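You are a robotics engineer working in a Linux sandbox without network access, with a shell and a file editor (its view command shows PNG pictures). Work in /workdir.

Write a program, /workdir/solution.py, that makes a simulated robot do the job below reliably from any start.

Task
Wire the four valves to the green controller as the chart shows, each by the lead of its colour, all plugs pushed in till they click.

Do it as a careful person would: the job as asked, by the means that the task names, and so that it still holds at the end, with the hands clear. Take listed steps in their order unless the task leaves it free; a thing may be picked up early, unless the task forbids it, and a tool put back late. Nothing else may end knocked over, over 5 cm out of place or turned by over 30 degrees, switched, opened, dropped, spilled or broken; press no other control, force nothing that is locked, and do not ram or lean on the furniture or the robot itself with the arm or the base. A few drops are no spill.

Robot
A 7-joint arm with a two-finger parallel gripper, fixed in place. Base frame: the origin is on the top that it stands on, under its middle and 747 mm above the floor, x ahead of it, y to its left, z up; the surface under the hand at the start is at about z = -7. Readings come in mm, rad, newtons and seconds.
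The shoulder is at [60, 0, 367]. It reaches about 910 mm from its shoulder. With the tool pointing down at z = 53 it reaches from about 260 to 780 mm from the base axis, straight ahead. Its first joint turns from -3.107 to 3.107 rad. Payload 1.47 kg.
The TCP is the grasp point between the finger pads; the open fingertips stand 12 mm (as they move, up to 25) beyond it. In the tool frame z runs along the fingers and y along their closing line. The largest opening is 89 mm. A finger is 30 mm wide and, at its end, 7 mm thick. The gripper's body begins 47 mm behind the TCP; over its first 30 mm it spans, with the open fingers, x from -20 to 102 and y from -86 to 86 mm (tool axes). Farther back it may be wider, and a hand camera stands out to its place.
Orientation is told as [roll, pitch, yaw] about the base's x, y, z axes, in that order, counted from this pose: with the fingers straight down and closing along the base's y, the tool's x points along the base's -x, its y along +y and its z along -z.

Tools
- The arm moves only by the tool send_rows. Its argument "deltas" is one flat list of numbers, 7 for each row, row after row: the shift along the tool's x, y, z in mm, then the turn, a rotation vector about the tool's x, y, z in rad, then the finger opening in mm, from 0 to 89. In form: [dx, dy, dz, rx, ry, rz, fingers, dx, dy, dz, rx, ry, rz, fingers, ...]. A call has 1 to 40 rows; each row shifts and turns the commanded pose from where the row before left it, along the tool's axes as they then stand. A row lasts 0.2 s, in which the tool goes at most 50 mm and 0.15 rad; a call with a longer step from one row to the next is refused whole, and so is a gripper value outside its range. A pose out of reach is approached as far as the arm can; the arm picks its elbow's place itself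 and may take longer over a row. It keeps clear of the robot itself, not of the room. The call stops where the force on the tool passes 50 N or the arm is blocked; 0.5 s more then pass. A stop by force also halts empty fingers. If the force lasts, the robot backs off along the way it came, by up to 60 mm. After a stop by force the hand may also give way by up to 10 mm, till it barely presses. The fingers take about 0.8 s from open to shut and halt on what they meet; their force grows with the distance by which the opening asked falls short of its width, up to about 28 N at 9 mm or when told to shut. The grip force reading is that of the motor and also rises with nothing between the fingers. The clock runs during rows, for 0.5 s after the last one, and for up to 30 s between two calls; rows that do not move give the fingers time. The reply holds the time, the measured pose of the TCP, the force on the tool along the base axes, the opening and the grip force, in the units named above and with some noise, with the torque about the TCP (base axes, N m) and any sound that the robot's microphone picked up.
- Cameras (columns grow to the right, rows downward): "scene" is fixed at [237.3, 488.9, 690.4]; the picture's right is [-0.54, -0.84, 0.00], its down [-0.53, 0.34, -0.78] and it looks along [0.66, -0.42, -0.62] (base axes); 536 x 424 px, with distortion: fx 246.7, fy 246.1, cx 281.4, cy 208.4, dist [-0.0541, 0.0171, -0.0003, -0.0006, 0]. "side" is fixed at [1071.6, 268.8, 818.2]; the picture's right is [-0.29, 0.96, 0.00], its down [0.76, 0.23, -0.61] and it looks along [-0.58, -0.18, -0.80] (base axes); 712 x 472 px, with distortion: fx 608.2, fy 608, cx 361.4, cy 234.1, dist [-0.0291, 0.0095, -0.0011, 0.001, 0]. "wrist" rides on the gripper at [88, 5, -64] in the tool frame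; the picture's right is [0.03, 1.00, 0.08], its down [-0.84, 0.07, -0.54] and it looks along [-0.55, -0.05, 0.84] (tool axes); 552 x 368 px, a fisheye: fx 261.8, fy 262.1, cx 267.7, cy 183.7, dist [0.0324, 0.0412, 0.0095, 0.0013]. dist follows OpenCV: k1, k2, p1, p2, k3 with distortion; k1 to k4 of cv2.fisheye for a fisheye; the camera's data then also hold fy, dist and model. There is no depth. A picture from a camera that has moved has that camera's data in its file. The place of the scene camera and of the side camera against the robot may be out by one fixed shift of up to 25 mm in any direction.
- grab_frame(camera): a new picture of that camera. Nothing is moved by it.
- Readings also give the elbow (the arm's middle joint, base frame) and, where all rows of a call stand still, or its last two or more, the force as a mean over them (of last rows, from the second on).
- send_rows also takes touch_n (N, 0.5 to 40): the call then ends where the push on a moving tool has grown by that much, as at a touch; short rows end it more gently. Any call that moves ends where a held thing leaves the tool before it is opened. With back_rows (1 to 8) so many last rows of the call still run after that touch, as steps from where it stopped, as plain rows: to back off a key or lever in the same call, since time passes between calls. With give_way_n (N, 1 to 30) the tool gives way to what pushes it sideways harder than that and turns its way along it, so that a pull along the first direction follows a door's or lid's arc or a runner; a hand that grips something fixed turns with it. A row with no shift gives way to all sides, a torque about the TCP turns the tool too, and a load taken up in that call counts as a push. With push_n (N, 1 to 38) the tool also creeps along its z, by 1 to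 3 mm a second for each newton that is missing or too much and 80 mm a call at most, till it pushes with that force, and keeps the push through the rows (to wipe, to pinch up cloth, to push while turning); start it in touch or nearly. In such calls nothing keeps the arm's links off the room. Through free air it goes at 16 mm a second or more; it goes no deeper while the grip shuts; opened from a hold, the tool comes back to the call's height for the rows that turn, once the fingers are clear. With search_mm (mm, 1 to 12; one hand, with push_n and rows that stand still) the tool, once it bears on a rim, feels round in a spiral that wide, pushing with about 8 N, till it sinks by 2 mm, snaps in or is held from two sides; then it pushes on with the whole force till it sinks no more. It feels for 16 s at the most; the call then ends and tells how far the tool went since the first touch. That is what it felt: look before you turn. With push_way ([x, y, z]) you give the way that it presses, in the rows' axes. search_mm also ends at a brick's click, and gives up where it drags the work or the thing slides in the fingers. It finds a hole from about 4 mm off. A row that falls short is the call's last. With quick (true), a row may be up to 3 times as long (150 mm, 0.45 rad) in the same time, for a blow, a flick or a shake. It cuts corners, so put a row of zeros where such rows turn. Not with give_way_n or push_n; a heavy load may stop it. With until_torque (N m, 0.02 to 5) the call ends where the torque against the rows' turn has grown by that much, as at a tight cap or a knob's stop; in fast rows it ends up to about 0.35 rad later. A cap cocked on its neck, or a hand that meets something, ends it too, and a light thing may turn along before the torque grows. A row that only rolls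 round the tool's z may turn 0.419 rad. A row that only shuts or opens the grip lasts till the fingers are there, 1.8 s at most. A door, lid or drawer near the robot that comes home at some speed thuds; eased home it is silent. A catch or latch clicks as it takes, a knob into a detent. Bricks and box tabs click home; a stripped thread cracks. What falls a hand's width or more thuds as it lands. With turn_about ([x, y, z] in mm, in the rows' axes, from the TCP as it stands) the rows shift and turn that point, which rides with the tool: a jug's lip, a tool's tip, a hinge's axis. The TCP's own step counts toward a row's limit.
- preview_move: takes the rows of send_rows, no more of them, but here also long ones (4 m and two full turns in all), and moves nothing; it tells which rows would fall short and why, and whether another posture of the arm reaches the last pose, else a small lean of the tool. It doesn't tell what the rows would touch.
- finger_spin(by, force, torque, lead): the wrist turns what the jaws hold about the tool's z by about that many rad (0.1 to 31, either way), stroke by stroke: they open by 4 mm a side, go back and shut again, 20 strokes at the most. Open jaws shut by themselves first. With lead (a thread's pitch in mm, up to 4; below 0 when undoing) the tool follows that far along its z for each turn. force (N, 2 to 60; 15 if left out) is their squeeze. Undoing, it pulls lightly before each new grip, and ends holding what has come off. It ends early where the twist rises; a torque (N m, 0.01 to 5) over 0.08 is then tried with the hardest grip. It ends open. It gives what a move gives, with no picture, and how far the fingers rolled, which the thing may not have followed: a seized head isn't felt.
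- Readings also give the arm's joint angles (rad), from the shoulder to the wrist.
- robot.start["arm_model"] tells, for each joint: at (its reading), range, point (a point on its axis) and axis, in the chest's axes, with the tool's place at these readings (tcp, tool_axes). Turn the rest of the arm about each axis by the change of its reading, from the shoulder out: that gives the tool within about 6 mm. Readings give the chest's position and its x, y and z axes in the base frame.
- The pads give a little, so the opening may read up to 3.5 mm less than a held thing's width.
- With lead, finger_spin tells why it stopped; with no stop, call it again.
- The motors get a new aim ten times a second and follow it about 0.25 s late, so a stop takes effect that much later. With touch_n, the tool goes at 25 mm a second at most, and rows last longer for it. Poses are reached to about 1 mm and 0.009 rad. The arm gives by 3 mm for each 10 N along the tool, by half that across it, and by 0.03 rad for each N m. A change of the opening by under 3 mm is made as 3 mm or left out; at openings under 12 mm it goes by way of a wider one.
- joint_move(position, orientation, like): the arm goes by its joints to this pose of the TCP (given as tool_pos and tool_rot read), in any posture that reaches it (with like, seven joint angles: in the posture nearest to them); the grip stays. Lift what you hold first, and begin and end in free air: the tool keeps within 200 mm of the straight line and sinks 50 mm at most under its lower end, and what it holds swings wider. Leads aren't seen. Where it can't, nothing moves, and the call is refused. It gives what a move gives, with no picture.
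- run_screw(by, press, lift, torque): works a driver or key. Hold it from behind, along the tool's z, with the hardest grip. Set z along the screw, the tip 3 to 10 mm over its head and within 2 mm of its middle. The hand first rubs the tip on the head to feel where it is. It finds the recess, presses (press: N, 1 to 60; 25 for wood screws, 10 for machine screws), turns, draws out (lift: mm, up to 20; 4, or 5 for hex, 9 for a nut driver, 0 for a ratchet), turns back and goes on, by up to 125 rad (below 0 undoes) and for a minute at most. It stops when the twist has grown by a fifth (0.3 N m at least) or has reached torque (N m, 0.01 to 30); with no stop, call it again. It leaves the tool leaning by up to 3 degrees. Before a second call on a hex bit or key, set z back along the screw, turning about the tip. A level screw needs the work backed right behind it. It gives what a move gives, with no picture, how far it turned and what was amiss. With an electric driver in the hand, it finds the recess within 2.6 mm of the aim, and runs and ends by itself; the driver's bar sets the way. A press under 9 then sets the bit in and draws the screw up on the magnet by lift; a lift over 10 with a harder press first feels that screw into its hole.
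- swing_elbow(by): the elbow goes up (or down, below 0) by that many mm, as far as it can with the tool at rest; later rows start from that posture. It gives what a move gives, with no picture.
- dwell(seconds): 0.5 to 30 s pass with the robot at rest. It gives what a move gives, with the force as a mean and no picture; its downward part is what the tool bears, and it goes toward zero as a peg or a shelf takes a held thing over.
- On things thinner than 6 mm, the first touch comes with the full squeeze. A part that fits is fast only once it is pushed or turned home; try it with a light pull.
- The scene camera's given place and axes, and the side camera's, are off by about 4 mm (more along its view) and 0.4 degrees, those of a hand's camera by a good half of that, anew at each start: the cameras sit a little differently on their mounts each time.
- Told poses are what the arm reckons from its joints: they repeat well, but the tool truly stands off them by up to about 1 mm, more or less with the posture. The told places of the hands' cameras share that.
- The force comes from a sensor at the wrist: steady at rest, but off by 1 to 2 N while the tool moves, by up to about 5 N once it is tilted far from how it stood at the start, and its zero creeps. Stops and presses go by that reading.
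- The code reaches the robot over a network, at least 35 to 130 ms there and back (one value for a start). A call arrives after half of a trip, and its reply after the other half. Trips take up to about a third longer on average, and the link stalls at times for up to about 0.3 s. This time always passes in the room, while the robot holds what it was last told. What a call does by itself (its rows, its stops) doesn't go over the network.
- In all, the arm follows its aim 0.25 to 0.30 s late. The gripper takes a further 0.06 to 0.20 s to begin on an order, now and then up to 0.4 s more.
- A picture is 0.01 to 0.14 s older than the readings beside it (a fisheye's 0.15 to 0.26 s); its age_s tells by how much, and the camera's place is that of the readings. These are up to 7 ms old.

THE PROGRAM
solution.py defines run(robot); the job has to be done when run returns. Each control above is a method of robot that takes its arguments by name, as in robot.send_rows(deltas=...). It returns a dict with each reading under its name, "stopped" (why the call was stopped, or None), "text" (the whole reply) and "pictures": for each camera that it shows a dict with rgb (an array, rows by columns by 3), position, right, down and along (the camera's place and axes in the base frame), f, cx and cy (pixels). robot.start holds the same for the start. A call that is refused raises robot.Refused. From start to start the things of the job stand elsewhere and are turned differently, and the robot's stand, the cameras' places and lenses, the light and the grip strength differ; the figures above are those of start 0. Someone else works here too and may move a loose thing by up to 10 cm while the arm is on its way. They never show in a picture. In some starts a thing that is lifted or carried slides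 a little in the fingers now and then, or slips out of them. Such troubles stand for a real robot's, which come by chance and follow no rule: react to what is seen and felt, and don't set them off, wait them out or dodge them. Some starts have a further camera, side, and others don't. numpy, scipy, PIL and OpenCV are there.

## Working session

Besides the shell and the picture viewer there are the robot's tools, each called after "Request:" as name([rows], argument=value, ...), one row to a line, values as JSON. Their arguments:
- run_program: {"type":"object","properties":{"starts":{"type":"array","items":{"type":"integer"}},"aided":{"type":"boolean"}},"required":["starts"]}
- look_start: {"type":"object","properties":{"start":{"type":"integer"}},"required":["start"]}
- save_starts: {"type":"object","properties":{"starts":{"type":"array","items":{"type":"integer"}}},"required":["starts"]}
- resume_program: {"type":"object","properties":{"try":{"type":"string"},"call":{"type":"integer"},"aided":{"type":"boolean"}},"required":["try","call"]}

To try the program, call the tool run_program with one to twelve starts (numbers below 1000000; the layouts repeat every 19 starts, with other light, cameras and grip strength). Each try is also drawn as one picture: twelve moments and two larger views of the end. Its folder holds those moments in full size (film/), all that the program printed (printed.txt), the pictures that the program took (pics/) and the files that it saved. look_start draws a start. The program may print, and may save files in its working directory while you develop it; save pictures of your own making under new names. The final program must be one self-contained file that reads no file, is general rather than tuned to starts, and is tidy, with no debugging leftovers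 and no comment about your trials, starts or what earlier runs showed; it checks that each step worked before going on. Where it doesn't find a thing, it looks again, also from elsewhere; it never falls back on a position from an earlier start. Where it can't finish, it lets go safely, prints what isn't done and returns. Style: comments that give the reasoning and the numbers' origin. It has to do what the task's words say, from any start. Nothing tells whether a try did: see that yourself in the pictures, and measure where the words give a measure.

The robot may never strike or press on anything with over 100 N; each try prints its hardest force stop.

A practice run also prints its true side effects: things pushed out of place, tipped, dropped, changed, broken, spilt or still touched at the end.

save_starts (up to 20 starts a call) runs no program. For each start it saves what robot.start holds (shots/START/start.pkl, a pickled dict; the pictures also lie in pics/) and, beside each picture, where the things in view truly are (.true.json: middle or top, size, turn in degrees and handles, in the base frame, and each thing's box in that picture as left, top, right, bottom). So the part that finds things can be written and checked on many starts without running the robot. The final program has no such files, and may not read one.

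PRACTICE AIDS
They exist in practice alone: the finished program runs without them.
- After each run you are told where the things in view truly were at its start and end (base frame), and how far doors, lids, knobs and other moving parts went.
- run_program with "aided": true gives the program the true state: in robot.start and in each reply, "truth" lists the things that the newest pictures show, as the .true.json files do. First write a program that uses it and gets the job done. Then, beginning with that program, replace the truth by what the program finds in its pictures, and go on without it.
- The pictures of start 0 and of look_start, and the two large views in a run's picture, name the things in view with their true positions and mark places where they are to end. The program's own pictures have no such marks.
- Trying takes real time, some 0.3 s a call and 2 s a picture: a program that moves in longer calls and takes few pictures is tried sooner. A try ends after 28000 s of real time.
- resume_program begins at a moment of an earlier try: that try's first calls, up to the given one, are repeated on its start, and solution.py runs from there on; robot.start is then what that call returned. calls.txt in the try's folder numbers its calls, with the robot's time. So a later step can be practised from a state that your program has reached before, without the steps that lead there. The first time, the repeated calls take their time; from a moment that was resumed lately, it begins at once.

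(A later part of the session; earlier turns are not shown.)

```bash
cd /workdir && cat src/a_geom.py src/b_arm.py
```

```text
"""Wire four valves to the controller as the chart shows.

The sockets face up and the plugs lie flat, so each plug has to be turned by a
right angle.  The hand takes it leaning far forward over its cord and then
leans back until the pin points down.  All measuring is done with the wrist
camera, whose mounting error is worked out from views of the eight sockets.

Lengths are in mm, forces in N, angles in rad; places are in the base frame.
"""
import itertools
from collections import defaultdict
from dataclasses import dataclass, replace

import cv2
import numpy as np
from scipy import ndimage
from scipy.optimize import least_squares, linear_sum_assignment
from scipy.spatial import cKDTree
from scipy.spatial.transform import Rotation

deg = np.radians
UP = np.array([0.0, 0.0, 1.0])
FLAT = 1 - UP                               # times a vector, its level part
FINGERS_DOWN = np.diag([-1.0, 1.0, -1.0])   # the tool's axes at roll = pitch = yaw = 0
COLOURS = ("red", "yellow", "green", "blue")


class Trouble(Exception):
    """A step did not have the effect that it should have had."""


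# ---------------------------------------------------------------- geometry

def unit(v):
    v = np.asarray(v, float)
    return v / np.linalg.norm(v, axis=-1, keepdims=True)


def level(heading):
    """The level unit vector with this heading."""
    return np.array([np.cos(heading), np.sin(heading), 0.0])


def heading_of(v):
    return float(np.arctan2(v[1], v[0]))


def wrap(angle):
    return (angle + np.pi) % (2 * np.pi) - np.pi


def rotation(vector):
    return cv2.Rodrigues(np.asarray(vector, float))[0]


def turn_of(matrix):
    return Rotation.from_matrix(matrix).as_rotvec()


@dataclass
class Pose:
    """The TCP's place, with the camera towards `heading` and the fingers leaning that way from straight down."""
    place: np.ndarray
    heading: float   # not wrapped, so that it also tells which way round the wrist turns
    lean: float

    @property
    def axes(self):
        ahead = level(self.heading)
        z = ahead * np.sin(self.lean) - UP * np.cos(self.lean)
        x = ahead * np.cos(self.lean) + UP * np.sin(self.lean)
        return np.column_stack([x, np.cross(z, x), z])

    def shifted(self, by):
        return Pose(self.place + by, self.heading, self.lean)

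    def tipped(self, by, about):
        """Leaning that much more, with the point `about` kept in its place."""
        tipped = Pose(about, self.heading, self.lean + by)
        return tipped.shifted(tipped.axes @ ((self.place - about) @ self.axes))

    def steps_to(self, goal, mm, rad):
        """Even steps to another pose, none longer than given."""
        shift, turn, tip = goal.place - self.place, goal.heading - self.heading, goal.lean - self.lean
        count = int(np.ceil(max(np.linalg.norm(shift) / mm, np.hypot(turn, tip) / rad, 1)))
        return [Pose(self.place + part * shift, self.heading + part * turn, self.lean + part * tip)
                for part in np.arange(1, count + 1) / count]


def steps_through(poses, mm, rad):
    return [step for pose, goal in zip(poses, poses[1:]) for step in pose.steps_to(goal, mm, rad)]


def box_distance(points, boxes):
    """The distance of points from the nearest of some boxes, each given by its lowest and highest corner."""
    return np.min([np.linalg.norm(points - np.clip(points, low, high), axis=-1) for low, high in boxes], axis=0)


def grid(origin, across, along, cols, rows):
    """Points of a plane, laid out like the pixels of a picture."""
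    return origin + cols[None, :, None] * across + rows[:, None, None] * along


def meet(origins, rays):
    """The point nearest to all rays."""
    across = [np.eye(3) - np.outer(r, r) for r in rays]
    return np.linalg.lstsq(sum(across), sum(a @ o for a, o in zip(across, origins)), rcond=None)[0]


class View:
    """A wrist picture with the fisheye camera that took it."""

    def __init__(self, picture, tcp, tool_axes):
        self.rgb = np.asarray(picture["rgb"], np.float32)
        self.colours, self.brightness = colour_strengths(self.rgb)
        self.tcp, self.tool_axes = tcp, tool_axes
        self.told_origin = np.array(picture["position"], float)
        self.told_axes = np.column_stack([picture["right"], picture["down"], picture["along"]])
        self.origin, self.axes = self.told_origin, self.told_axes
        self.focal = np.array([picture["f"], picture["fy"]], float)
        self.middle = np.array([picture["cx"], picture["cy"]]) - 0.5   # counted from the first pixel's middle
        self.dist = np.array(picture["dist"], float)

    def remount(self, error):
        """Correct the told pose by the mounting error: a shift and a turn in the tool frame."""
        self.origin = self.told_origin + self.tool_axes @ error[:3]
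        self.axes = rotation(self.tool_axes @ error[3:]) @ self.told_axes
        return self

    def _bend(self, angle):
        return angle * np.polyval([*self.dist[::-1], 1.0], angle * angle)

    def pixel(self, points):
        local = (np.asarray(points, float) - self.origin) @ self.axes
        radius = np.hypot(local[..., 0], local[..., 1]) + 1e-9
        scale = self._bend(np.arctan2(radius, local[..., 2])) / radius
        return self.middle + self.focal * local[..., :2] * scale[..., None]

    def ray(self, pixels):
        flat = (np.asarray(pixels, float) - self.middle) / self.focal
        radius = np.linalg.norm(flat, axis=-1, keepdims=True) + 1e-9
        angles = np.linspace(0.0, 1.5, 600)
        angle = np.interp(radius, self._bend(angles), angles)
        return np.concatenate([flat / radius * np.sin(angle), np.cos(angle)], -1) @ self.axes.T

    def at_height(self, pixels, z):
        ray = self.ray(pixels)
        return self.origin + ray * ((z - self.origin[2]) / ray[..., 2])[..., None]

    def shows(self, points, margin=3):
        pixel = self.pixel(points)
        size = np.array(self.rgb.shape[1::-1])
        return np.all((pixel >= margin) & (pixel <= size - 1 - margin), axis=-1)

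    def open_fingers(self):
        """A mask of what the wide open fingers cover."""
        mask = np.zeros(self.rgb.shape[:2], np.uint8)
        for side in (-1, 1):
            corners = np.array(list(itertools.product((-15.5, 15.5), (44 * side, 53 * side), (12.5, -30))))
            pixels = self.pixel(self.tcp + corners @ self.tool_axes.T)
            cv2.fillConvexPoly(mask, cv2.convexHull(pixels.round().astype(np.int32)), 1)
        return mask

    def sample(self, points, image=None):
        """The picture (or an image made from it) at a grid of points in the room."""
        pixel = self.pixel(points).astype(np.float32)
        image = self.rgb if image is None else image
        return cv2.remap(image, pixel[..., 0], pixel[..., 1], cv2.INTER_LINEAR)


# --------------------------------------------------------------------- arm

ROW_MM, ROW_RAD, ROWS_A_CALL = 45.0, 0.13, 40   # just inside the limits of send_rows
OPEN = 89.0
SHOULDER = np.array([60.0, 0.0, 367.0])
WRIST_BACK, WRIST_ASIDE, ARM_LENGTH = 247.0, 76.0, 649.0   # from the TCP and from the shoulder, by the arm's model


def slack(pose):
    """How far the arm is from being straight.  An elbow that passes through straight does not come back by rows."""
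    x, y, z = (pose.place - SHOULDER) @ pose.axes
    return ARM_LENGTH - np.hypot(np.hypot(x, y) - WRIST_ASIDE, z - WRIST_BACK)


class Arm:
    """Moves to poses given in the base frame, and keeps the newest readings."""

    def __init__(self, robot):
        self.robot = robot
        self.mount_error = np.zeros(6)
        self.opening = OPEN
        self.clicks = 0
        self.pose = Pose(np.zeros(3), 0.0, 0.0)
        self._read(robot.start)

    def _read(self, reply, way=()):
        self.reply = reply
        self.place = np.array(reply["tool_pos"], float)
        self.axes = Rotation.from_euler("xyz", reply["tool_rot"]).as_matrix() @ FINGERS_DOWN
        self.force = np.array(reply.get("mean force", reply["ft_force"]), float)
        self.width = float(reply["gripper_width"])
        self.joints = np.array(reply["joint angles"], float)
        self.heard = " ".join(line for line in reply["text"].splitlines() if line.startswith("heard"))
        self.clicks += "snap" in self.heard or "click" in self.heard
        near = min(way, key=lambda pose: np.abs(pose.axes - self.axes).sum(), default=self.pose).heading
        heading = near + wrap(heading_of(np.cross(UP, self.axes[:, 1])) - near)
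        self.pose = Pose(self.place, heading, np.arctan2(self.axes[2, 0], -self.axes[2, 2]))

    def _rows(self, way):
        rows, place, axes = [], self.place, self.axes
        askew = turn_of(self.pose.axes.T @ axes)   # any sideways tilt is taken out bit by bit
        for pose in way:
            askew = askew * max(0.0, 1 - 0.015 / (np.linalg.norm(askew) + 1e-9))
            goal = pose.axes @ rotation(askew)
            rows.append([*(axes.T @ (pose.place - place)), *turn_of(axes.T @ goal), self.opening])
            place, axes = pose.place, goal
        return rows

    def _send(self, rows, way=(), touch=None):
        rows = rows + [[0.0] * 6 + [self.opening]] * 2   # the arm lags; two still rows also give a mean force
        options = {} if touch is None else {"touch_n": float(touch)}
        for first in range(0, len(rows), ROWS_A_CALL):
            deltas = np.ravel(rows[first:first + ROWS_A_CALL]).tolist()
            self._read(self.robot.send_rows(deltas=deltas, **options), way)
            if self.reply["stopped"]:
                return False
        return True

    def feel(self, *poses, touch=None, step=ROW_MM):
        """Go through these poses.  False where a touch or anything else stopped the tool."""
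        if any(slack(pose) < 7 for pose in poses):
            raise Trouble("that is out of reach")
        way = steps_through([self.pose, *poses], step, ROW_RAD)
        return self._send(self._rows(way), way, touch)

    def go(self, *poses, **how):
        if not self.feel(*poses, **how) or np.linalg.norm(self.place - poses[-1].place) > 10:
            raise Trouble(f"the hand did not get through ({self.reply['stopped']})")

    def nudge(self, shift):
        """Shift the commanded place, which under load is not the measured one."""
        self._send([[*(self.axes.T @ shift), 0.0, 0.0, 0.0, self.opening]])

    def fingers(self, opening):
        self.opening = min(float(opening), OPEN)
        self.nudge(np.zeros(3))

    def can_go(self, *poses):
        """The preview is asked in rows as fine as it takes: in long ones it may find a posture that the arm misses."""
        if min(map(slack, poses)) < 25:
            return False
        ways = (steps_through([self.pose, *poses], ROW_MM * times, ROW_RAD * times) for times in itertools.count(1))
        rows = self._rows(next(way for way in ways if len(way) <= ROWS_A_CALL))
        return "would fall short" not in self.robot.preview_move(deltas=np.ravel(rows).tolist())["text"]

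    def swing(self, pose, like):
        """Go by the joints into the posture nearest to `like`."""
        angles = Rotation.from_matrix(pose.axes @ FINGERS_DOWN).as_euler("xyz")
        try:
            self._read(self.robot.joint_move(position=pose.place.tolist(), orientation=angles.tolist(), like=like), [pose])
        except self.robot.Refused:
            self.go(pose)

    def look(self):
        self._read(self.robot.dwell(seconds=0.5))   # a picture is up to 0.26 s old, and the arm sways a little
        picture = self.robot.grab_frame(camera="wrist")["pictures"]["wrist"]
        return View(picture, self.place, self.axes).remount(self.mount_error)
```

```bash
cd /workdir && cat src/g_plan.py src/e_chart.py
```

```text
# ---------------------------------------------------------------- planning

# Boxes round the robot's foot, its stand and its first link.
STAND = np.array([[(-125, -125, -20), (125, 125, 60)], [(-200, -130, 60), (137, 215, 100)],
                  [(-10, -70, 100), (130, 70, 430)]])
CARRYING = 110.0   # a cord held up to this far from its plug carries it; from further back it drags it
FINGER_REACH, FINGER_HALF, FINGER_THICK = 25.0, 15.0, 7.0   # of nearly shut fingers, from the TCP


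def hand_balls(pose, opening):
    """Middles and radii of balls that fill the hand and wrist, as measured in pictures of the robot."""
    pad = opening / 2
    side = [(x, pad + 3.5, z, 4) for x in (-11.5, 0, 11.5) for z in (21.5, 12, 0, -12)]
    side += [(x, pad + y, z, r) for x in (-7, 7) for y, z, r in ((8, -5, 6), (11, -21, 9), (26, -36, 10), (38, -46, 12))]
    side += [(0, 32, -64, 22)]
    balls = side + [(x, -y, z, r) for x, y, z, r in side]
    balls += [(0, 0, -62, 22), (0, 0, -100, 42), (0, 0, -140, 42), (0, 0, -190, 48), (-38, 0, -118, 26),
              (55, 0, -90, 20), (95, 0, -78, 32), (0, 0, -WRIST_BACK, 60)]
    # The arm picks its own posture.  Only while the fingers point away from the robot may the wrist hang low.
    away = pose.axes[:, 2] @ ((pose.place - SHOULDER) * FLAT) > 0
    balls += [(WRIST_ASIDE * np.cos(a), WRIST_ASIDE * np.sin(a), -WRIST_BACK, 50)
              for a in deg(np.arange(-180, 180, 45) if away else np.arange(-90, 91, 45))]
    balls = np.array(balls)
    return pose.place + balls[:, :3] @ pose.axes.T, balls[:, 3]


def grazes(chart, pose, goal):
    """Whether the open hand would come near the chart on its way."""
    balls = (hand_balls(step, OPEN) for step in pose.steps_to(goal, 40.0, 0.4))
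    return any(np.min(chart.distance(middles) - radii) < 15 for middles, radii in balls)


def within_reach(place, z):
    """The nearest place at this height that the upright hand reaches with ease (its limits are 200 and 720 mm)."""
    out = (place - SHOULDER) * FLAT
    x, y, _ = SHOULDER + unit(out) * np.clip(np.linalg.norm(out), 290, 620)
    return np.array([max(x, 330.0), y, z])   # with the hand further back, the elbow swings out to the wall behind


def untwisted(heading):
    """This heading, counted the short way round from the board.  A plug that keeps to that leaves its cord untwisted."""
    return np.pi / 2 + wrap(heading - np.pi / 2)


@dataclass
class Grasp:
    corner: np.ndarray   # where the fingers' lowest edge comes
    heading: float
    lean: float
    opening: float
    side: int = 0        # along the closing line, from where the hand comes and to where it leaves
    clear: float = 18.0  # the height at which it does so: just over a lying plug
    skew: float = 0.0    # by how much the fingers turn a cord as they shut

    @property
    def pose(self):
        pose = Pose(self.corner, self.heading, self.lean)
        return pose.shifted(-pose.axes @ [-FINGER_HALF * np.sign(self.lean), 0, FINGER_REACH])

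    @property
    def way_out(self):
        """Just clear; aside, so that the camera sees past the fingers; upright above all cords."""
        pose = self.pose
        gate = within_reach(pose.place - 130 * np.sin(self.lean) * level(self.heading), max(pose.place[2] + 60, 190))
        return [pose.shifted(self.clear * UP), pose.shifted(55 * UP + 40 * self.side * pose.axes[:, 1]),
                Pose(gate, self.heading, 0.0)]


@dataclass
class Hold:
    """A place on a cord by which a plug can be moved."""
    place: np.ndarray
    way: np.ndarray   # of the cord there, towards the plug
    length: float     # of the cord from there to the plug
    plug: Plug


@dataclass
class Laying:
    """Where to put a hold down, by how much to turn it, and how the plug should then lie."""
    place: np.ndarray
    turn: float
    plug: Plug


class Scene:
    """What one round of views shows of the leads, and the grasps that this allows."""

    def __init__(self, views, board, chart, table):
        self.board, self.chart, self.table = board, chart, table
        self.radius = PLUG_WIDTH * board.scale / 2
        self.loose, self.cords = {}, {}
        for view in views:
            chart.blank_out(view)
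        for colour in COLOURS:
            cord = trace_cord(views, colour, table)
            self.cords[colour] = cord[board.distance(cord) > 4] if colour == "green" else cord   # the board is partly green
            self.loose[colour] = [self._settled(plug) for plug in find_plugs(views, colour, board) if self._is_loose(plug)][:2]

    def _is_loose(self, plug):
        """Not in a socket; and, anywhere but on the bare table, told from other coloured things by its cord."""
        if np.linalg.norm(self.board.sockets + PLUG_LENGTH / 2 * UP - plug.middle, axis=1).min() < 20:
            return False
        if self.board.distance(plug.middle) > 2 and plug.middle[2] < self.table + PLUG_WIDTH:
            return True
        cord_start = plug.middle - (PLUG_LENGTH + BOOT_LENGTH) * plug.way
        return np.sum(np.linalg.norm(self.cords[plug.colour] - cord_start, axis=1) < 12) > 5

    def _settled(self, plug):
        """Height is seen to 4 mm and pitch to 0.06 rad.  Within that, a plug lies flat, or has one end on the table."""
        way = plug.way if abs(plug.way[2]) > 0.06 else unit(plug.way * FLAT)
        raised = plug.middle[2] - self.table - self.radius * np.hypot(*way[:2]) - PLUG_LENGTH / 2 * abs(way[2])
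        return Plug(plug.colour, plug.middle - (raised if raised < 4 else 1) * UP, way)

    def caught_in_chart(self):
        """The lead of which most lies at or under the chart's foot, or None if that is only a few stray points."""
        counts = {colour: np.sum(self.chart.distance(cord) < 5) for colour, cord in self.cords.items()}
        return max(counts, key=counts.get) if max(counts.values()) > 10 else None

    def others(self, colour):
        """Points on the other leads, and up to 3 mm beside their plugs: a finger that grazes one may wedge on it."""
        points = [self.cords[other] for other in COLOURS if other != colour]
        points += [grid(plug.middle, plug.way, np.cross(UP, plug.way), np.arange(-18.0, 19, 3),
                        np.arange(-10.0, 11, 2.5)).reshape(-1, 3)
                   for other in COLOURS if other != colour for plug in self.loose[other]]
        return np.vstack(points)

    def clearance(self, pose, opening):
        """The hand's distance from all that is hard."""
        middles, radii = hand_balls(pose, opening)
        plugs = [(socket - 10, socket + [10, 10, 50]) for socket in self.board.sockets]
        return np.min(np.min([self.board.distance(middles), box_distance(middles, [*STAND, *plugs]),
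                              self.chart.distance(middles) - 8], axis=0) - radii)   # the chart is known to 7 mm

    def has_room(self, grasp):
        return (self.clearance(grasp.pose, grasp.opening) > 2 and
                all(self.clearance(pose, PLUG_WIDTH) > 4 for pose in steps_through(grasp.way_out, 20.0, 0.2)))

    def brushes_loop(self, grasp, colour):
        """Whether the hand would meet a finished lead: these stand out from the board in loops, well off the table."""
        points = self.others(colour)
        loops = cKDTree(points[points[:, 2] > self.table + 25])
        balls = (hand_balls(pose, PLUG_WIDTH) for pose in steps_through([grasp.pose, *grasp.way_out], 20.0, 0.2))
        return any(loops.query_ball_point(middles, radii, return_length=True).max() > 5 for middles, radii in balls)

    def jaws_clear(self, grasp, colour):
        """Whether the fingers would neither land on nor close over another lead, or another part of this one."""
        pose, own = grasp.pose, self.cords[colour]
        own = own[np.abs((own - pose.place) @ pose.axes[:, 1]) > self.radius]
        points = np.vstack([self.others(colour), own]) - pose.place
        local = (points - np.arange(0.0, 19, 6)[:, None, None] * UP) @ pose.axes
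        reach = np.array([FINGER_HALF, grasp.opening / 2 + FINGER_THICK, FINGER_REACH]) + CORD_WIDTH / 2
        return (np.all(np.abs(local) < reach, axis=2) & (local[..., 2] > -10)).any(0).sum() < 3

    def usable(self, grasps, colour, choosy):
        for grasp in grasps:
            away = -1 if grasp.pose.axes[:, 1] @ self.board.outward > 0 else 1
            sides = (replace(grasp, side=side) for side in (away, -away) if self.jaws_clear(grasp, colour))
            yield from itertools.islice((g for g in sides if self.has_room(g)
                                         and not (choosy and self.brushes_loop(g, colour))), 1)

    def plug_grasp(self, plug, lean, opening, side=0):
        """The fingers' leading corner stays 2.5 mm behind the plug's face, or it would land on the socket first."""
        slant = np.pi / 2 - lean + np.arcsin(plug.way[2])
        back = 2 * FINGER_HALF * np.sin(slant) + 2.5 - PLUG_LENGTH * self.board.scale / 2
        return Grasp(plug.middle - back * plug.way - self.radius * UP, untwisted(heading_of(plug.way)), lean, opening, side)

    def plug_grasps(self, plug, choosy):
        """Grasps from which the plug can go straight into a socket.  At over 57 degrees the wrist nears the table."""
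        pitch = np.arcsin(plug.way[2])
        leans = deg([57, 50, 43]) + min(pitch, 0) if -0.6 < pitch < 0.25 else []
        return self.usable((self.plug_grasp(plug, lean, 2 * self.radius + play) for lean in leans for play in (12, 7)),
                           plug.colour, choosy)

    def follow_cord(self, colour, place, way):
        """Step along a cord: the places on it, each with the way onward and the length up to there."""
        cord, length = self.cords[colour], 0.0
        while length < LEAD_LENGTH:
            far = np.linalg.norm(cord - place, axis=1)
            onward = (far > 10) & (far < 60) & ((cord - place) @ way > 0.4 * far)   # also across a gap
            if not onward.any():
                return
            nearest = cord[onward][far[onward].argmin()]
            further = np.median(cord[onward & (np.linalg.norm(cord - nearest, axis=1) < 9)], axis=0)
            length += np.linalg.norm(further - place)
            place, way = further, unit(further - place)
            yield place, way, length

    def holds_behind(self, plug, choosy):
        """Holds on the cord behind a plug, the nearest first."""
        boot = PLUG_LENGTH / 2 + BOOT_LENGTH
        return [Hold(place, -way, boot + length, plug)
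                for place, way, length in self.follow_cord(plug.colour, plug.middle - boot * plug.way, -plug.way)
                if FINGER_HALF < length < (CARRYING if choosy else 300) - boot]

    def holds_beyond(self, end):
        """Holds for the lead's other plug, which is taken to lie where the cord is last seen."""
        cord, bend = self.cords[end.colour], end.middle - 40 * end.way
        if len(cord) == 0:
            return []
        # The arch over a seated plug is seldom traced, so the cord is picked up beyond it.
        way = -self.board.outward if end.seated else -end.way
        first = cord[np.linalg.norm(cord - bend - 50 * way, axis=1).argmin()]
        before = 40 + np.linalg.norm(first - bend)
        steps = list(self.follow_cord(end.colour, first, unit(first - bend)))
        return [Hold(place, way, LEAD_LENGTH - before - length, Plug(end.colour, *steps[-1][:2]))
                for place, way, length in steps[:-2][::-1] if before + length > 180]

    def cord_grasps(self, hold, choosy):
        """Grasps across the cord, with the camera at either side.  Leaning ones reach further, skew ones round things."""
        corner = hold.place * FLAT + max(hold.place[2] - 12, self.table) * UP
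        hands = [(0, 0, 0), (180, 0, 0), (0, 25, 0), (180, -25, 0), (0, 50, 0)]
        if not choosy:
            hands += [(0, lean, skew) for lean in (25, 40) for skew in (-35, 35)]
        # A cord in the air is less well known, and it climbs across the fingers' width.
        opening, clear = (26.0, 45.0) if hold.place[2] > self.table + 15 else (16.0, 22.0)
        grasps = (Grasp(corner, untwisted(heading_of(hold.way) + turn) + skew, lean,
                        opening + 2 * FINGER_HALF * abs(np.tan(skew)), clear=clear, skew=skew)
                  for turn, lean, skew in deg(hands) if abs(hold.way[2]) < 0.8)
        return self.usable(grasps, hold.plug.colour, choosy)

    def setting_down(self, hold, place):
        """Where the fingertips let go of a cord: on the table, but above any plug that they might land on."""
        plugs = [plug for plugs in self.loose.values() for plug in plugs if plug is not hold.plug]
        return place + (PLUG_WIDTH + 3) * UP * any(np.linalg.norm(plug.middle - place) < 70 for plug in plugs)

    def layings(self, hold):
        """What can be done with a hold, for places all over the table between the board and the chart."""
        plug, out = hold.plug, (hold.plug.middle - hold.place) * FLAT
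        for along, outward in itertools.product(range(-230, 280, 40), range(-140, -340, -20)):
            place = self.board.point(along, outward, 0) * FLAT + self.table * UP
            if hold.length > CARRYING:   # the plug trails behind
                way = unit((plug.middle - place) * FLAT)
                middle = place + np.linalg.norm(out) * way + self.radius * UP
                if (plug.middle - middle) @ way > 50:
                    yield Laying(place, wrap(heading_of(way) - heading_of(hold.way)), Plug(plug.colour, middle, way))
            elif abs(along) > 100:   # the short piece of cord keeps its bends; the plug is to point along the board
                way = np.sign(along) * self.board.along
                turn = untwisted(heading_of(way)) - untwisted(heading_of(plug.way))
                yield Laying(place - rotation(turn * UP) @ out, turn, Plug(plug.colour, place + self.radius * UP, way))

    def best_layings(self, hold, other_end, tried):
        """Those that leave the most room round the plug for the least moving, with the lead neither taut nor coiled."""
        others, rated = cKDTree(self.others(hold.plug.colour) * FLAT), []
        for laying in self.layings(hold):
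            plug = laying.plug
            grasp = self.plug_grasp(plug, deg(50), 26.0)
            room = self.clearance(grasp.pose, grasp.opening)
            if (room < 5 and hold.length <= CARRYING) or pulls_taut(hold, laying.place, other_end):
                continue
            free = others.query(plug.middle * FLAT - np.outer([0, 20, 40], plug.way))[0].min()
            span = np.linalg.norm(plug.middle - other_end.middle) if other_end and not other_end.seated else np.inf
            # All is reckoned in mm of moving.
            cost = (np.linalg.norm(plug.middle - hold.plug.middle) + 100 * abs(laying.turn) + 3 * max(0, 300 - span)
                    + 200 * self.brushes_loop(grasp, plug.colour) - 10 * min(free, 35) - 6 * min(room, 40)
                    + 1.5 * sum(max(0, 160 - np.linalg.norm(plug.middle - place)) for place in tried))
            rated.append((cost, laying))
        return [laying for _, laying in sorted(rated, key=lambda entry: entry[0])[:12]]


def pulls_taut(hold, place, other_end):
    """Whether the cord would tug at its seated end, from which it rises straight for 40 mm.  60 mm are kept to spare."""
    return (other_end is not None and other_end.seated
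            and np.linalg.norm(place - other_end.middle - 40 * UP) > LEAD_LENGTH - hold.length - 60)


# ------------------------------------------------------------------- chart

class Chart:
    """The wiring chart.  Its proportions were measured in wrist pictures, for a width of 400 mm."""

    HALF_WIDTH, FACE, DEPTH, SLOPE = 200.0, 293.0, 186.0, deg(60)
    ROWS = (37.5, 86.3, 135.0, 183.7)   # the coloured bars, up the face from its foot
    BAR = (-119.3, 61.5)                # their ends, to the reader's right of the middle
    NUMBER, NAME = (-163.0, -123.0), (67.0, 179.0)   # the boxes at their ends, centred 9 mm higher

    def __init__(self, x, y, heading, scale, table):
        self.foot = np.array([x, y, table])
        self.scale = scale
        self.front = level(heading)
        self.right = np.cross(UP, self.front)
        self.rise = UP * np.sin(self.SLOPE) - self.front * np.cos(self.SLOPE)
        self.colours = ()

    def face(self, rights, rises):
        return grid(self.foot, self.right * self.scale, self.rise * self.scale,
                    np.asarray(rights, float), np.asarray(rises, float))

    def distance(self, points):
        """A lower bound of the distance from the wedge that the chart and its prop fill."""
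        off = points - self.foot
        return np.max([off @ np.cross(self.right, self.rise),
                       np.abs(off @ self.right) - self.HALF_WIDTH * self.scale,
                       -off @ self.front - self.DEPTH * self.scale,
                       off[..., 2] - self.FACE * self.rise[2] * self.scale], axis=0)

    def handles(self):
        """Where a push slides it without tipping it, and the way out from there: its foot's ends and its two edges."""
        return (np.vstack([self.face([-160, 160], [14])[0], self.face([-self.HALF_WIDTH, self.HALF_WIDTH], [120])[0]]),
                np.array([self.front, self.front, -self.right, self.right]))

    def still_there(self, view):
        """Whether the lowest bar shows from end to end where it was."""
        bar = self.face(np.linspace(self.BAR[0] + 15, self.BAR[1] - 15, 10), self.ROWS[0] + np.arange(-4, 5, 2))
        return view.sample(bar, view.colours[self.colours[0]]).max(0).min() > PLUG_COLOUR

    def blank_out(self, view):
        """Take the chart's colours out of a view, so that they do not pass for leads."""
        face = view.pixel(self.face(np.linspace(-180, 100, 12), np.linspace(15, self.FACE, 12))).astype(np.int32)
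        rim = np.vstack([face[0], face[:, -1], face[-1, ::-1], face[::-1, 0]])
        for strength in view.colours.values():
            cv2.fillPoly(strength, [rim], 0)


def find_chart(view, table):
    """The chart, from the ends of its four coloured bars in one picture, or None."""
    candidates = []
    for colour, strength in view.colours.items():
        bars = []
        for pixels in sorted(blobs(strength * view.brightness > 0.27, 60), key=len)[-4:]:
            middle = pixels.mean(0)
            way = np.linalg.svd(pixels - middle, full_matrices=False)[2][0]
            run = (pixels - middle) @ way
            ends = middle + np.outer([run.min(), run.max()], way)
            rays = view.ray(ends)
            bars.append((rays[:, 2].sum(), colour, ends if np.cross(*rays)[2] < 0 else ends[::-1]))
        candidates.append(bars)

    def misses(values, ends):
        return (view.pixel(Chart(*values, table).face(Chart.BAR, Chart.ROWS)) - ends).ravel()

    guesses = []
    for bars in itertools.product(*candidates):
        _, colours, ends = zip(*sorted(bars, key=lambda bar: bar[0]))   # the lowest first
        left, right = view.at_height(ends[0], table + Chart.ROWS[0] * np.sin(Chart.SLOPE))
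        heading = heading_of(right - left) - np.pi / 2
        foot = left - Chart(0, 0, heading, 1, table).face(Chart.BAR, Chart.ROWS)[0, 0]
        values = [foot[0], foot[1], heading, 1.0]
        guesses.append((np.abs(misses(values, np.array(ends))).mean(), values, colours, np.array(ends)))
    for _, values, colours, ends in sorted(guesses, key=lambda guess: guess[0])[:3]:
        fit = least_squares(misses, values, args=(ends,), x_scale=[100, 100, 1, 1], loss="soft_l1")
        if np.percentile(np.abs(fit.fun), 80) < 3 and 0.8 < fit.x[3] < 1.25:
            chart = Chart(*fit.x, table)
            chart.colours = colours
            return chart
    return None


def lettering(patch):
    """The dark print in a grey patch, cut to its box and brought to a common size, or None."""
    paper = cv2.morphologyEx(patch, cv2.MORPH_CLOSE, np.ones((21, 21)))   # wider than any stroke
    ink = paper - patch
    parts = [part for part in blobs(ink > 0.45 * np.percentile(ink, 97), 40)
             if part.min() > 0 and np.all(part.max(0) < np.array(patch.shape[::-1]) - 1) and np.ptp(part[:, 1]) > 10]
    if not parts:
        return None
    (left, top), (right, bottom) = np.vstack(parts).min(0), np.vstack(parts).max(0)
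    ink = cv2.resize(ink[top:bottom + 1, left:right + 1], (64, 20), interpolation=cv2.INTER_AREA)
    ink = cv2.GaussianBlur(ink, (0, 0), 0.8).ravel()
    return unit(ink - ink.mean())


def pair_up(printed, labelled):
    """For each lettering on the chart, the index of the label (seen in several views) that is most like it."""
    likeness = np.array([[max([a @ b for b in seen if a is not None and b is not None], default=0.0)
                          for seen in labelled] for a in printed])
    rows, labels = linear_sum_assignment(-likeness)
    # The same text correlates at over 0.9, different ones at under 0.7.  Three sure pairs settle the fourth.
    if np.sort(likeness[rows, labels])[1] < 0.8:
        raise Trouble("the chart's print does not match the labels")
    return labels


def read_wiring(chart, chart_view, board, board_views):
    """For each colour, the two sockets (their indices) that its row of the chart names."""
    def on_chart(span, sign):
        return [lettering(sign * chart_view.sample(chart.face(np.arange(*span, 0.5),
                                                              row + np.arange(27.5, -10, -0.5))).mean(2))
                for row in chart.ROWS]

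    def on_board(index, half_width, outward, height):
        points = grid(board.point(*(SOCKET_PATTERN[index] * [1, 0, 0] + height * UP) * board.scale),
                      -board.along * board.scale, board.outward * board.scale,
                      np.arange(-half_width, half_width, 0.4), np.arange(*outward, 0.4))
        return [lettering(view.sample(points).mean(2)) for view in board_views if view.shows(points).all()]

    # Names lie on the plate in front of the valves, numbers on the controller in front of its sockets.
    valves = pair_up(on_chart(chart.NAME, 1), [on_board(i, 33, (28, 49), 8) for i in VALVES])
    stations = pair_up(on_chart(chart.NUMBER, -1), [on_board(i, 14, (12, 40), 58) for i in STATIONS])
    return {colour: sorted([VALVES[valve], STATIONS[station]])
            for colour, valve, station in zip(chart.colours, valves, stations)}
```

```bash
cd /workdir && cat src/c_board.py src/d_colour.py src/f_plugs.py
```

```text
# ------------------------------------------------------------------- board

# The sockets as measured in wrist pictures: along the row, towards the labels, above the
# table.  The outer four are on the valves, the inner four on the controller.  This is only
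# the pattern that is searched for; each socket is then measured by itself.
SOCKET_PATTERN = np.array([[-231, -4.6, 81.5], [-148, -4.6, 81.5], [-50, 0, 57.6], [-16.7, 0, 57.6],
                           [16.7, 0, 57.6], [50, 0, 57.6], [148, -4.6, 81.5], [231, -4.6, 81.5]])
VALVES, STATIONS = [0, 1, 6, 7], [2, 3, 4, 5]
EAST, NORTH = level(0.0), level(np.pi / 2)


def hole_contrast(grey, mm):
    """How much darker each pixel is than the darkest part of a ring 7 mm around it (holes are 6 mm wide)."""
    radius = round(7 / mm)
    ring = cv2.circle(np.zeros((2 * radius + 1,) * 2, np.uint8), (radius, radius), radius, 1)
    smooth = cv2.GaussianBlur(grey, (0, 0), 1 / mm)
    return cv2.erode(smooth, ring) - smooth


def find_socket_pattern(view):
    """Rough places of the eight sockets from one picture, or None.  The table is near z = 0."""
    top = SOCKET_PATTERN[0, 2]
    points = grid(top * UP, EAST, NORTH, np.arange(50.0, 950), np.arange(-450.0, 450))
    contrast = hole_contrast(view.sample(points).mean(2), 1.0)
    peaks = (contrast == cv2.dilate(contrast, np.ones((9, 9)))) & (contrast > 8)
    holes = points[peaks][np.argsort(-contrast[peaks])[:250]]
    if len(holes) < 7:
        return None
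    tree = cKDTree(view.pixel(holes))
    best, best_miss = None, 14.0   # pixels over all eight, of which one hidden socket takes 5
    for first, last in itertools.permutations(holes, 2):
        scale = np.linalg.norm(last - first) / np.ptp(SOCKET_PATTERN[:, 0])
        if not 0.85 < scale < 1.15:
            continue
        along = unit(last - first)
        frame = np.array([along, np.cross(UP, along), UP])
        sockets = first + scale * (SOCKET_PATTERN - SOCKET_PATTERN[0]) @ frame
        miss = np.minimum(tree.query(view.pixel(sockets))[0], 5.0).sum()
        # The controller's top is pale on the labels' side of the row and dark green on the other.
        pale, dark = (view.sample(sockets[None, STATIONS] + side * 22 * frame[1]).mean() for side in (0.5, -1))
        if miss < best_miss and pale > dark:
            best, best_miss = sockets, miss
    return best


def find_hole(view, near, reach):
    """The pixel of the middle of a socket's hole within `reach` of a point, or None."""
    steps = np.arange(-reach - 8, reach + 8.1, 0.5)
    points = grid(near, EAST, NORTH, steps, steps)
    if not view.shows(near, 15):
        return None
    grey = view.sample(points).mean(2)
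    contrast = hole_contrast(grey, 0.5) * (np.linalg.norm(points - near, axis=2) < reach)
    depth = contrast.max()
    if depth < 12:   # grey levels; the grain stays under this
        return None
    middle = points[np.unravel_index(contrast.argmax(), contrast.shape)]
    for _ in range(3):
        radius = np.linalg.norm(points - middle, axis=2)
        around = np.median(grey[(radius > 5.5) & (radius < 7.5)])
        weight = np.clip(around - grey - 0.3 * depth, 1e-6, 0.4 * depth) * (radius < 5.5)
        middle = np.tensordot(weight, points) / weight.sum()
    return view.pixel(middle)


def fit_sockets(views, rough):
    """The sockets and the camera's mounting error that agree best with all views."""
    sockets, error = rough, np.zeros(6)
    told_within = np.r_[[2.5] * 3, [0.004] * 3]   # stated accuracy of the hand camera's pose

    def misses(values):
        for view in views:
            view.remount(values[24:])
        seen = [(view.pixel(values[3 * i:3 * i + 3]) - pixel) / 0.5 for view, i, pixel in sightings]
        return np.r_[np.ravel(seen), values[24:] / told_within]

    for reach in (13.0, 6.0, 3.0):   # the first stays under half the distance of two stations
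        sightings = [(view, i, find_hole(view.remount(error), socket, reach))
                     for view in views for i, socket in enumerate(sockets)]
        sightings = [s for s in sightings if s[2] is not None]
        if np.bincount([i for _, i, _ in sightings], minlength=8).min() < 2:
            raise Trouble("a socket was not seen from two sides")
        fit = least_squares(misses, np.r_[sockets.ravel(), error], loss="soft_l1", f_scale=2.0,
                            x_scale=np.r_[np.ones(24), told_within])
        sockets, error = fit.x[:24].reshape(8, 3), fit.x[24:]
    if np.median(np.abs(misses(fit.x))) > 1.5:
        raise Trouble("the views of the sockets disagree")
    return sockets, error


class Board:
    """The valve board.  Its own axes run along the row, towards the labels, and up from the table."""

    # Boxes round the plate, the pipe, the controller and the two pairs of valves, as measured in wrist pictures.
    PARTS = np.array([[(-282, -85, 0), (282, 51, 8)], [(-300, -78, 0), (300, -46, 44)], [(-72, -35, 0), (72, 39, 58)],
                      [(-261, -46, 0), (-118, 26, 82)], [(118, -46, 0), (261, 26, 82)]])

    def __init__(self, sockets):
        self.sockets = sockets
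        self.along = unit((sockets[7] - sockets[0]) * [1, 1, 0])
        self.outward = np.cross(UP, self.along)
        self.frame = np.array([self.along, self.outward, UP])
        self.heading = heading_of(self.outward)
        self.scale = np.linalg.norm(sockets[7] - sockets[0]) / np.ptp(SOCKET_PATTERN[:, 0])
        self.origin = (sockets - self.scale * SOCKET_PATTERN @ self.frame).mean(0)

    def point(self, along, outward, up):
        return self.origin + np.array([along, outward, up]) @ self.frame

    def local(self, points):
        return (points - self.origin) @ self.frame.T

    def distance(self, points):
        return box_distance(self.local(points), self.scale * self.PARTS)


# ----------------------------------------------------------------- colours

# Hue in degrees of each lead once the picture's cast is taken out, and how far it may stray.
HUES = {"red": (0, 22), "yellow": (47, 18), "green": (138, 35), "blue": (222, 25)}
CORD_COLOUR, PLUG_COLOUR = 0.14, 0.3   # least saturations: a thin cord is paled by the blur


def balanced(rgb):
    """The picture with the table's grey as (1, 1, 1): the table fills most of its brighter half."""
    grey = rgb.mean(2)
    return rgb / np.median(rgb[grey >= np.median(grey)], axis=0).astype(np.float32)


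def colour_strengths(rgb):
    """For each lead colour, the saturation of the pixels that have its hue; and the brightness of all."""
    hue, saturation, value = cv2.split(cv2.cvtColor(cv2.GaussianBlur(balanced(rgb), (0, 0), 0.6), cv2.COLOR_RGB2HSV))
    # Saturation is the same in light and shade, but near black it is mere grain.
    strength = saturation * np.minimum(value / 0.3, 1)
    return {colour: strength * (np.abs((hue - middle + 180) % 360 - 180) < spread)
            for colour, (middle, spread) in HUES.items()}, value


def blobs(mask, least):
    """The pixels (column, row) of each connected part of a mask that has at least so many."""
    count, labels, stats, _ = cv2.connectedComponentsWithStats(mask.astype(np.uint8))
    return [np.argwhere(labels == i)[:, ::-1] for i in range(1, count) if stats[i, cv2.CC_STAT_AREA] >= least]


# ------------------------------------------------------------------- plugs

# A plug as measured in close wrist pictures, for a board of scale 1: its coloured body, the pin
# in front of that and the black boot behind it.
PLUG_LENGTH, PLUG_WIDTH, PIN_LENGTH, BOOT_LENGTH = 24.0, 13.6, 9.0, 9.0
CORD_WIDTH, LEAD_LENGTH = 4.0, 570.0   # from the middle of one plug to that of the other


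@dataclass
class Plug:
    colour: str
    middle: np.ndarray   # of the coloured body
    way: np.ndarray      # from the cord to the pin
    seated: bool = False


@dataclass
class Outline:
    """What one view shows of a plug: points that fill it, the ray to its middle, its long way, its size as angles."""
    view: View
    body: np.ndarray
    ray: np.ndarray
    way: np.ndarray
    length: float
    width: float


def disc(radius):
    return cv2.getStructuringElement(cv2.MORPH_ELLIPSE, (2 * round(radius) + 1,) * 2)


def outline_at(view, colour, point):
    """The outline of the thick coloured thing that is seen at this point, or None."""
    mm, ray = 0.5, unit(point - view.origin)
    steps = np.arange(-32, 32.1, mm)
    across = unit(np.cross(view.axes[:, 1], ray))
    points = grid(point, across, np.cross(ray, across), steps, steps)   # square on, so that nothing is skewed
    strength = view.sample(points, view.colours[colour])
    near = np.linalg.norm(points - point, axis=2) < 6
    full = np.percentile(strength[near], 75)
    if full < PLUG_COLOUR:
        return None
    # Closing bridges a gleam or a cord that lies across; opening takes cords away.
    mask = cv2.morphologyEx((strength > 0.4 * full).astype(np.uint8), cv2.MORPH_CLOSE, disc(3 / mm))
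    labels = cv2.connectedComponents(cv2.morphologyEx(mask, cv2.MORPH_OPEN, disc(4.5 / mm)))[1]
    if not labels[near].any():
        return None
    body = points[labels == np.bincount(labels[near])[1:].argmax() + 1]
    if not view.shows(body).all() or np.linalg.norm(body - point, axis=1).max() > 31:
        return None
    middle = body.mean(0)
    ways = np.linalg.svd(body - middle, full_matrices=False)[2]
    length, width = np.ptp(body @ ways[:2].T, axis=0) / np.linalg.norm(middle - view.origin)
    return Outline(view, body, unit(middle - view.origin), ways[0], length, width)


def outlines_in(view, colour, table):
    """The outlines of all things of this colour that are thicker than two cords and not cut short by a finger."""
    mask = cv2.morphologyEx((view.colours[colour] > PLUG_COLOUR).astype(np.uint8), cv2.MORPH_CLOSE, disc(2))
    depth = cv2.distanceTransform(mask, cv2.DIST_L2, 5)
    found = []
    for pixels in blobs((depth == cv2.dilate(depth, disc(6))) & (depth > 2), 1):
        pixel = pixels[len(pixels) // 2]
        point = view.at_height(pixel, table + PLUG_WIDTH / 2)
        half_width = depth[pixel[1], pixel[0]] * np.linalg.norm(point - view.origin) / view.focal[0]
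        if view.ray(pixel)[2] < -0.4 and CORD_WIDTH < half_width < 1.5 * PLUG_WIDTH:
            outline = outline_at(view, colour, point)
            if outline and all(np.linalg.norm(outline.ray - other.ray) > outline.width / 2 for other in found):
                found.append(outline)
    fingers = view.open_fingers()
    return [outline for outline in found if not view.sample(outline.body[None], fingers).any()]


def plug_from(colour, middle, outlines):
    """The plug whose axis lies along all these outlines."""
    # Each outline puts the axis into a plane; a round one tells little.  In doubt the plug lies level.
    planes = [np.cross(o.ray, o.way) * (o.length / o.width - 1) for o in outlines] + [0.12 * UP]
    way = np.linalg.svd(np.array(planes))[2][2]

    def cord_side(sign):
        """The boot is black and the cord goes on behind it; ahead of the pin there is neither."""
        side = unit(np.cross(way, outlines[0].ray))
        boot = grid(middle, side, sign * way, np.arange(-1.0, 2), PLUG_LENGTH / 2 + np.arange(3.0, BOOT_LENGTH + 1))
        cord = grid(middle, side, sign * way, np.arange(-6.0, 7), PLUG_LENGTH / 2 + BOOT_LENGTH + np.arange(3.0, 12))
        return sum(np.minimum(o.view.sample(cord, o.view.colours[colour]).max(1) / CORD_COLOUR, 1).mean()
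                   - 2 * o.view.sample(boot).mean() / np.median(o.view.rgb) for o in outlines)

    return Plug(colour, middle, way if cord_side(-1) > cord_side(1) else -way)


def find_plugs(views, colour, board):
    """All plugs of this colour that at least two of the views agree on, the best seen first."""
    table, width = board.origin[2], PLUG_WIDTH * board.scale
    outlines = [outline for view in views for outline in outlines_in(view, colour, table)]

    def agreeing(point):
        ranges = [np.linalg.norm(point - o.view.origin) for o in outlines]
        return [o for o, far in zip(outlines, ranges)
                if np.linalg.norm(o.view.origin + far * o.ray - point) < 3.5
                and 0.75 < o.width * far / width < 1.6 and o.length * far / width < 2.5]

    plugs = []
    while True:
        points = [meet([a.view.origin, b.view.origin], [a.ray, b.ray])
                  for a, b in itertools.combinations(outlines, 2) if a.view is not b.view]
        group = max((agreeing(point) for point in points if table < point[2] < table + 160), key=len, default=[])
        if len(group) < 2:
            return plugs
        middle = meet([o.view.origin for o in group], [o.ray for o in group])
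        # Among many views, two rays may cross by chance, but hardly just on the table.
        if len(group) + (middle[2] < table + width) > len(views) / 4:
            plugs.append(plug_from(colour, middle, group))
        outlines = [o for o in outlines if np.linalg.norm(np.cross(o.ray, middle - o.view.origin)) > width / 2]


def face_ahead(view, plug, radius):
    """How far ahead of its supposed middle a plug's face is seen, or None.  The face is lit even between the fingers."""
    side = unit(np.cross(plug.way, view.origin - plug.middle))
    ahead = np.arange(-6.0, 30, 0.25)
    top = grid(plug.middle + radius * np.cross(side, plug.way), side, plug.way, np.arange(-4.0, 4.1), ahead)
    strength = ndimage.gaussian_filter1d(np.median(view.sample(top, view.colours[plug.colour]), axis=1), 2)
    fall = strength[:-12] - strength[12:]
    return ahead[fall.argmax() + 6] if fall.max() > PLUG_COLOUR / 2 else None


def cord_hides_pin(view, plug):
    """Whether another lead crosses in front of a plug's pin.  Where one passes behind it, the grey pin breaks its colour."""
    side = unit(np.cross(plug.way, view.origin - plug.middle))
    pin = grid(plug.middle, plug.way, side, PLUG_LENGTH / 2 + np.arange(1.5, PIN_LENGTH), np.arange(-3.0, 4))
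    return any(view.sample(pin, view.colours[other]).max(1).min() > 1.5 * PLUG_COLOUR
               for other in COLOURS if other != plug.colour)


def trace_cord(views, colour, table):
    """Points on the cord of this colour: along the ray of each of its pixels, where other views see it too."""
    gaps, ridges = [], []
    for view in views:
        mask = (cv2.morphologyEx(view.colours[colour], cv2.MORPH_TOPHAT, disc(9)) > CORD_COLOUR).astype(np.uint8)
        inside, outside = (cv2.distanceTransform(m, cv2.DIST_L2, 5) for m in (mask, 1 - mask))
        gap = cv2.GaussianBlur(outside - inside, (0, 0), 0.8)   # in pixels, below 0 on the cord
        gaps.append(gap)
        ridges.append(np.argwhere((gap < 0) & (gap < cv2.erode(gap, disc(1)) + 0.15))[:, ::-1])
    heights, found = table + np.arange(2.0, 170, 1.5), [np.empty((0, 3))]
    for view, ridge in zip(views, ridges):
        ridge = ridge[view.ray(ridge)[:, 2] < -0.6]   # at a flatter angle the height is too unsure
        if len(ridge) == 0:
            continue
        points = view.at_height(ridge[:, None], heights)
        seen = np.array([np.where(other.shows(points), np.clip(other.sample(points, gap), -1.5, 2), 1)
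                         for other, gap in zip(views, gaps) if other is not view])
        best = (seen.sum(0) + 0.1 * np.sqrt(heights - table)).argmin(1)   # in doubt, the lower place
        rays = np.arange(len(ridge))
        witnesses = (seen[:, rays, best] < 0.3).sum(0) + (heights[best] < table + 10)   # the table counts as one
        found.append(points[rays, best][witnesses > len(views) / 4])
    points = np.vstack(found)
    return points[cKDTree(points).query_ball_point(points, 5.0, return_length=True) >= 6]
```

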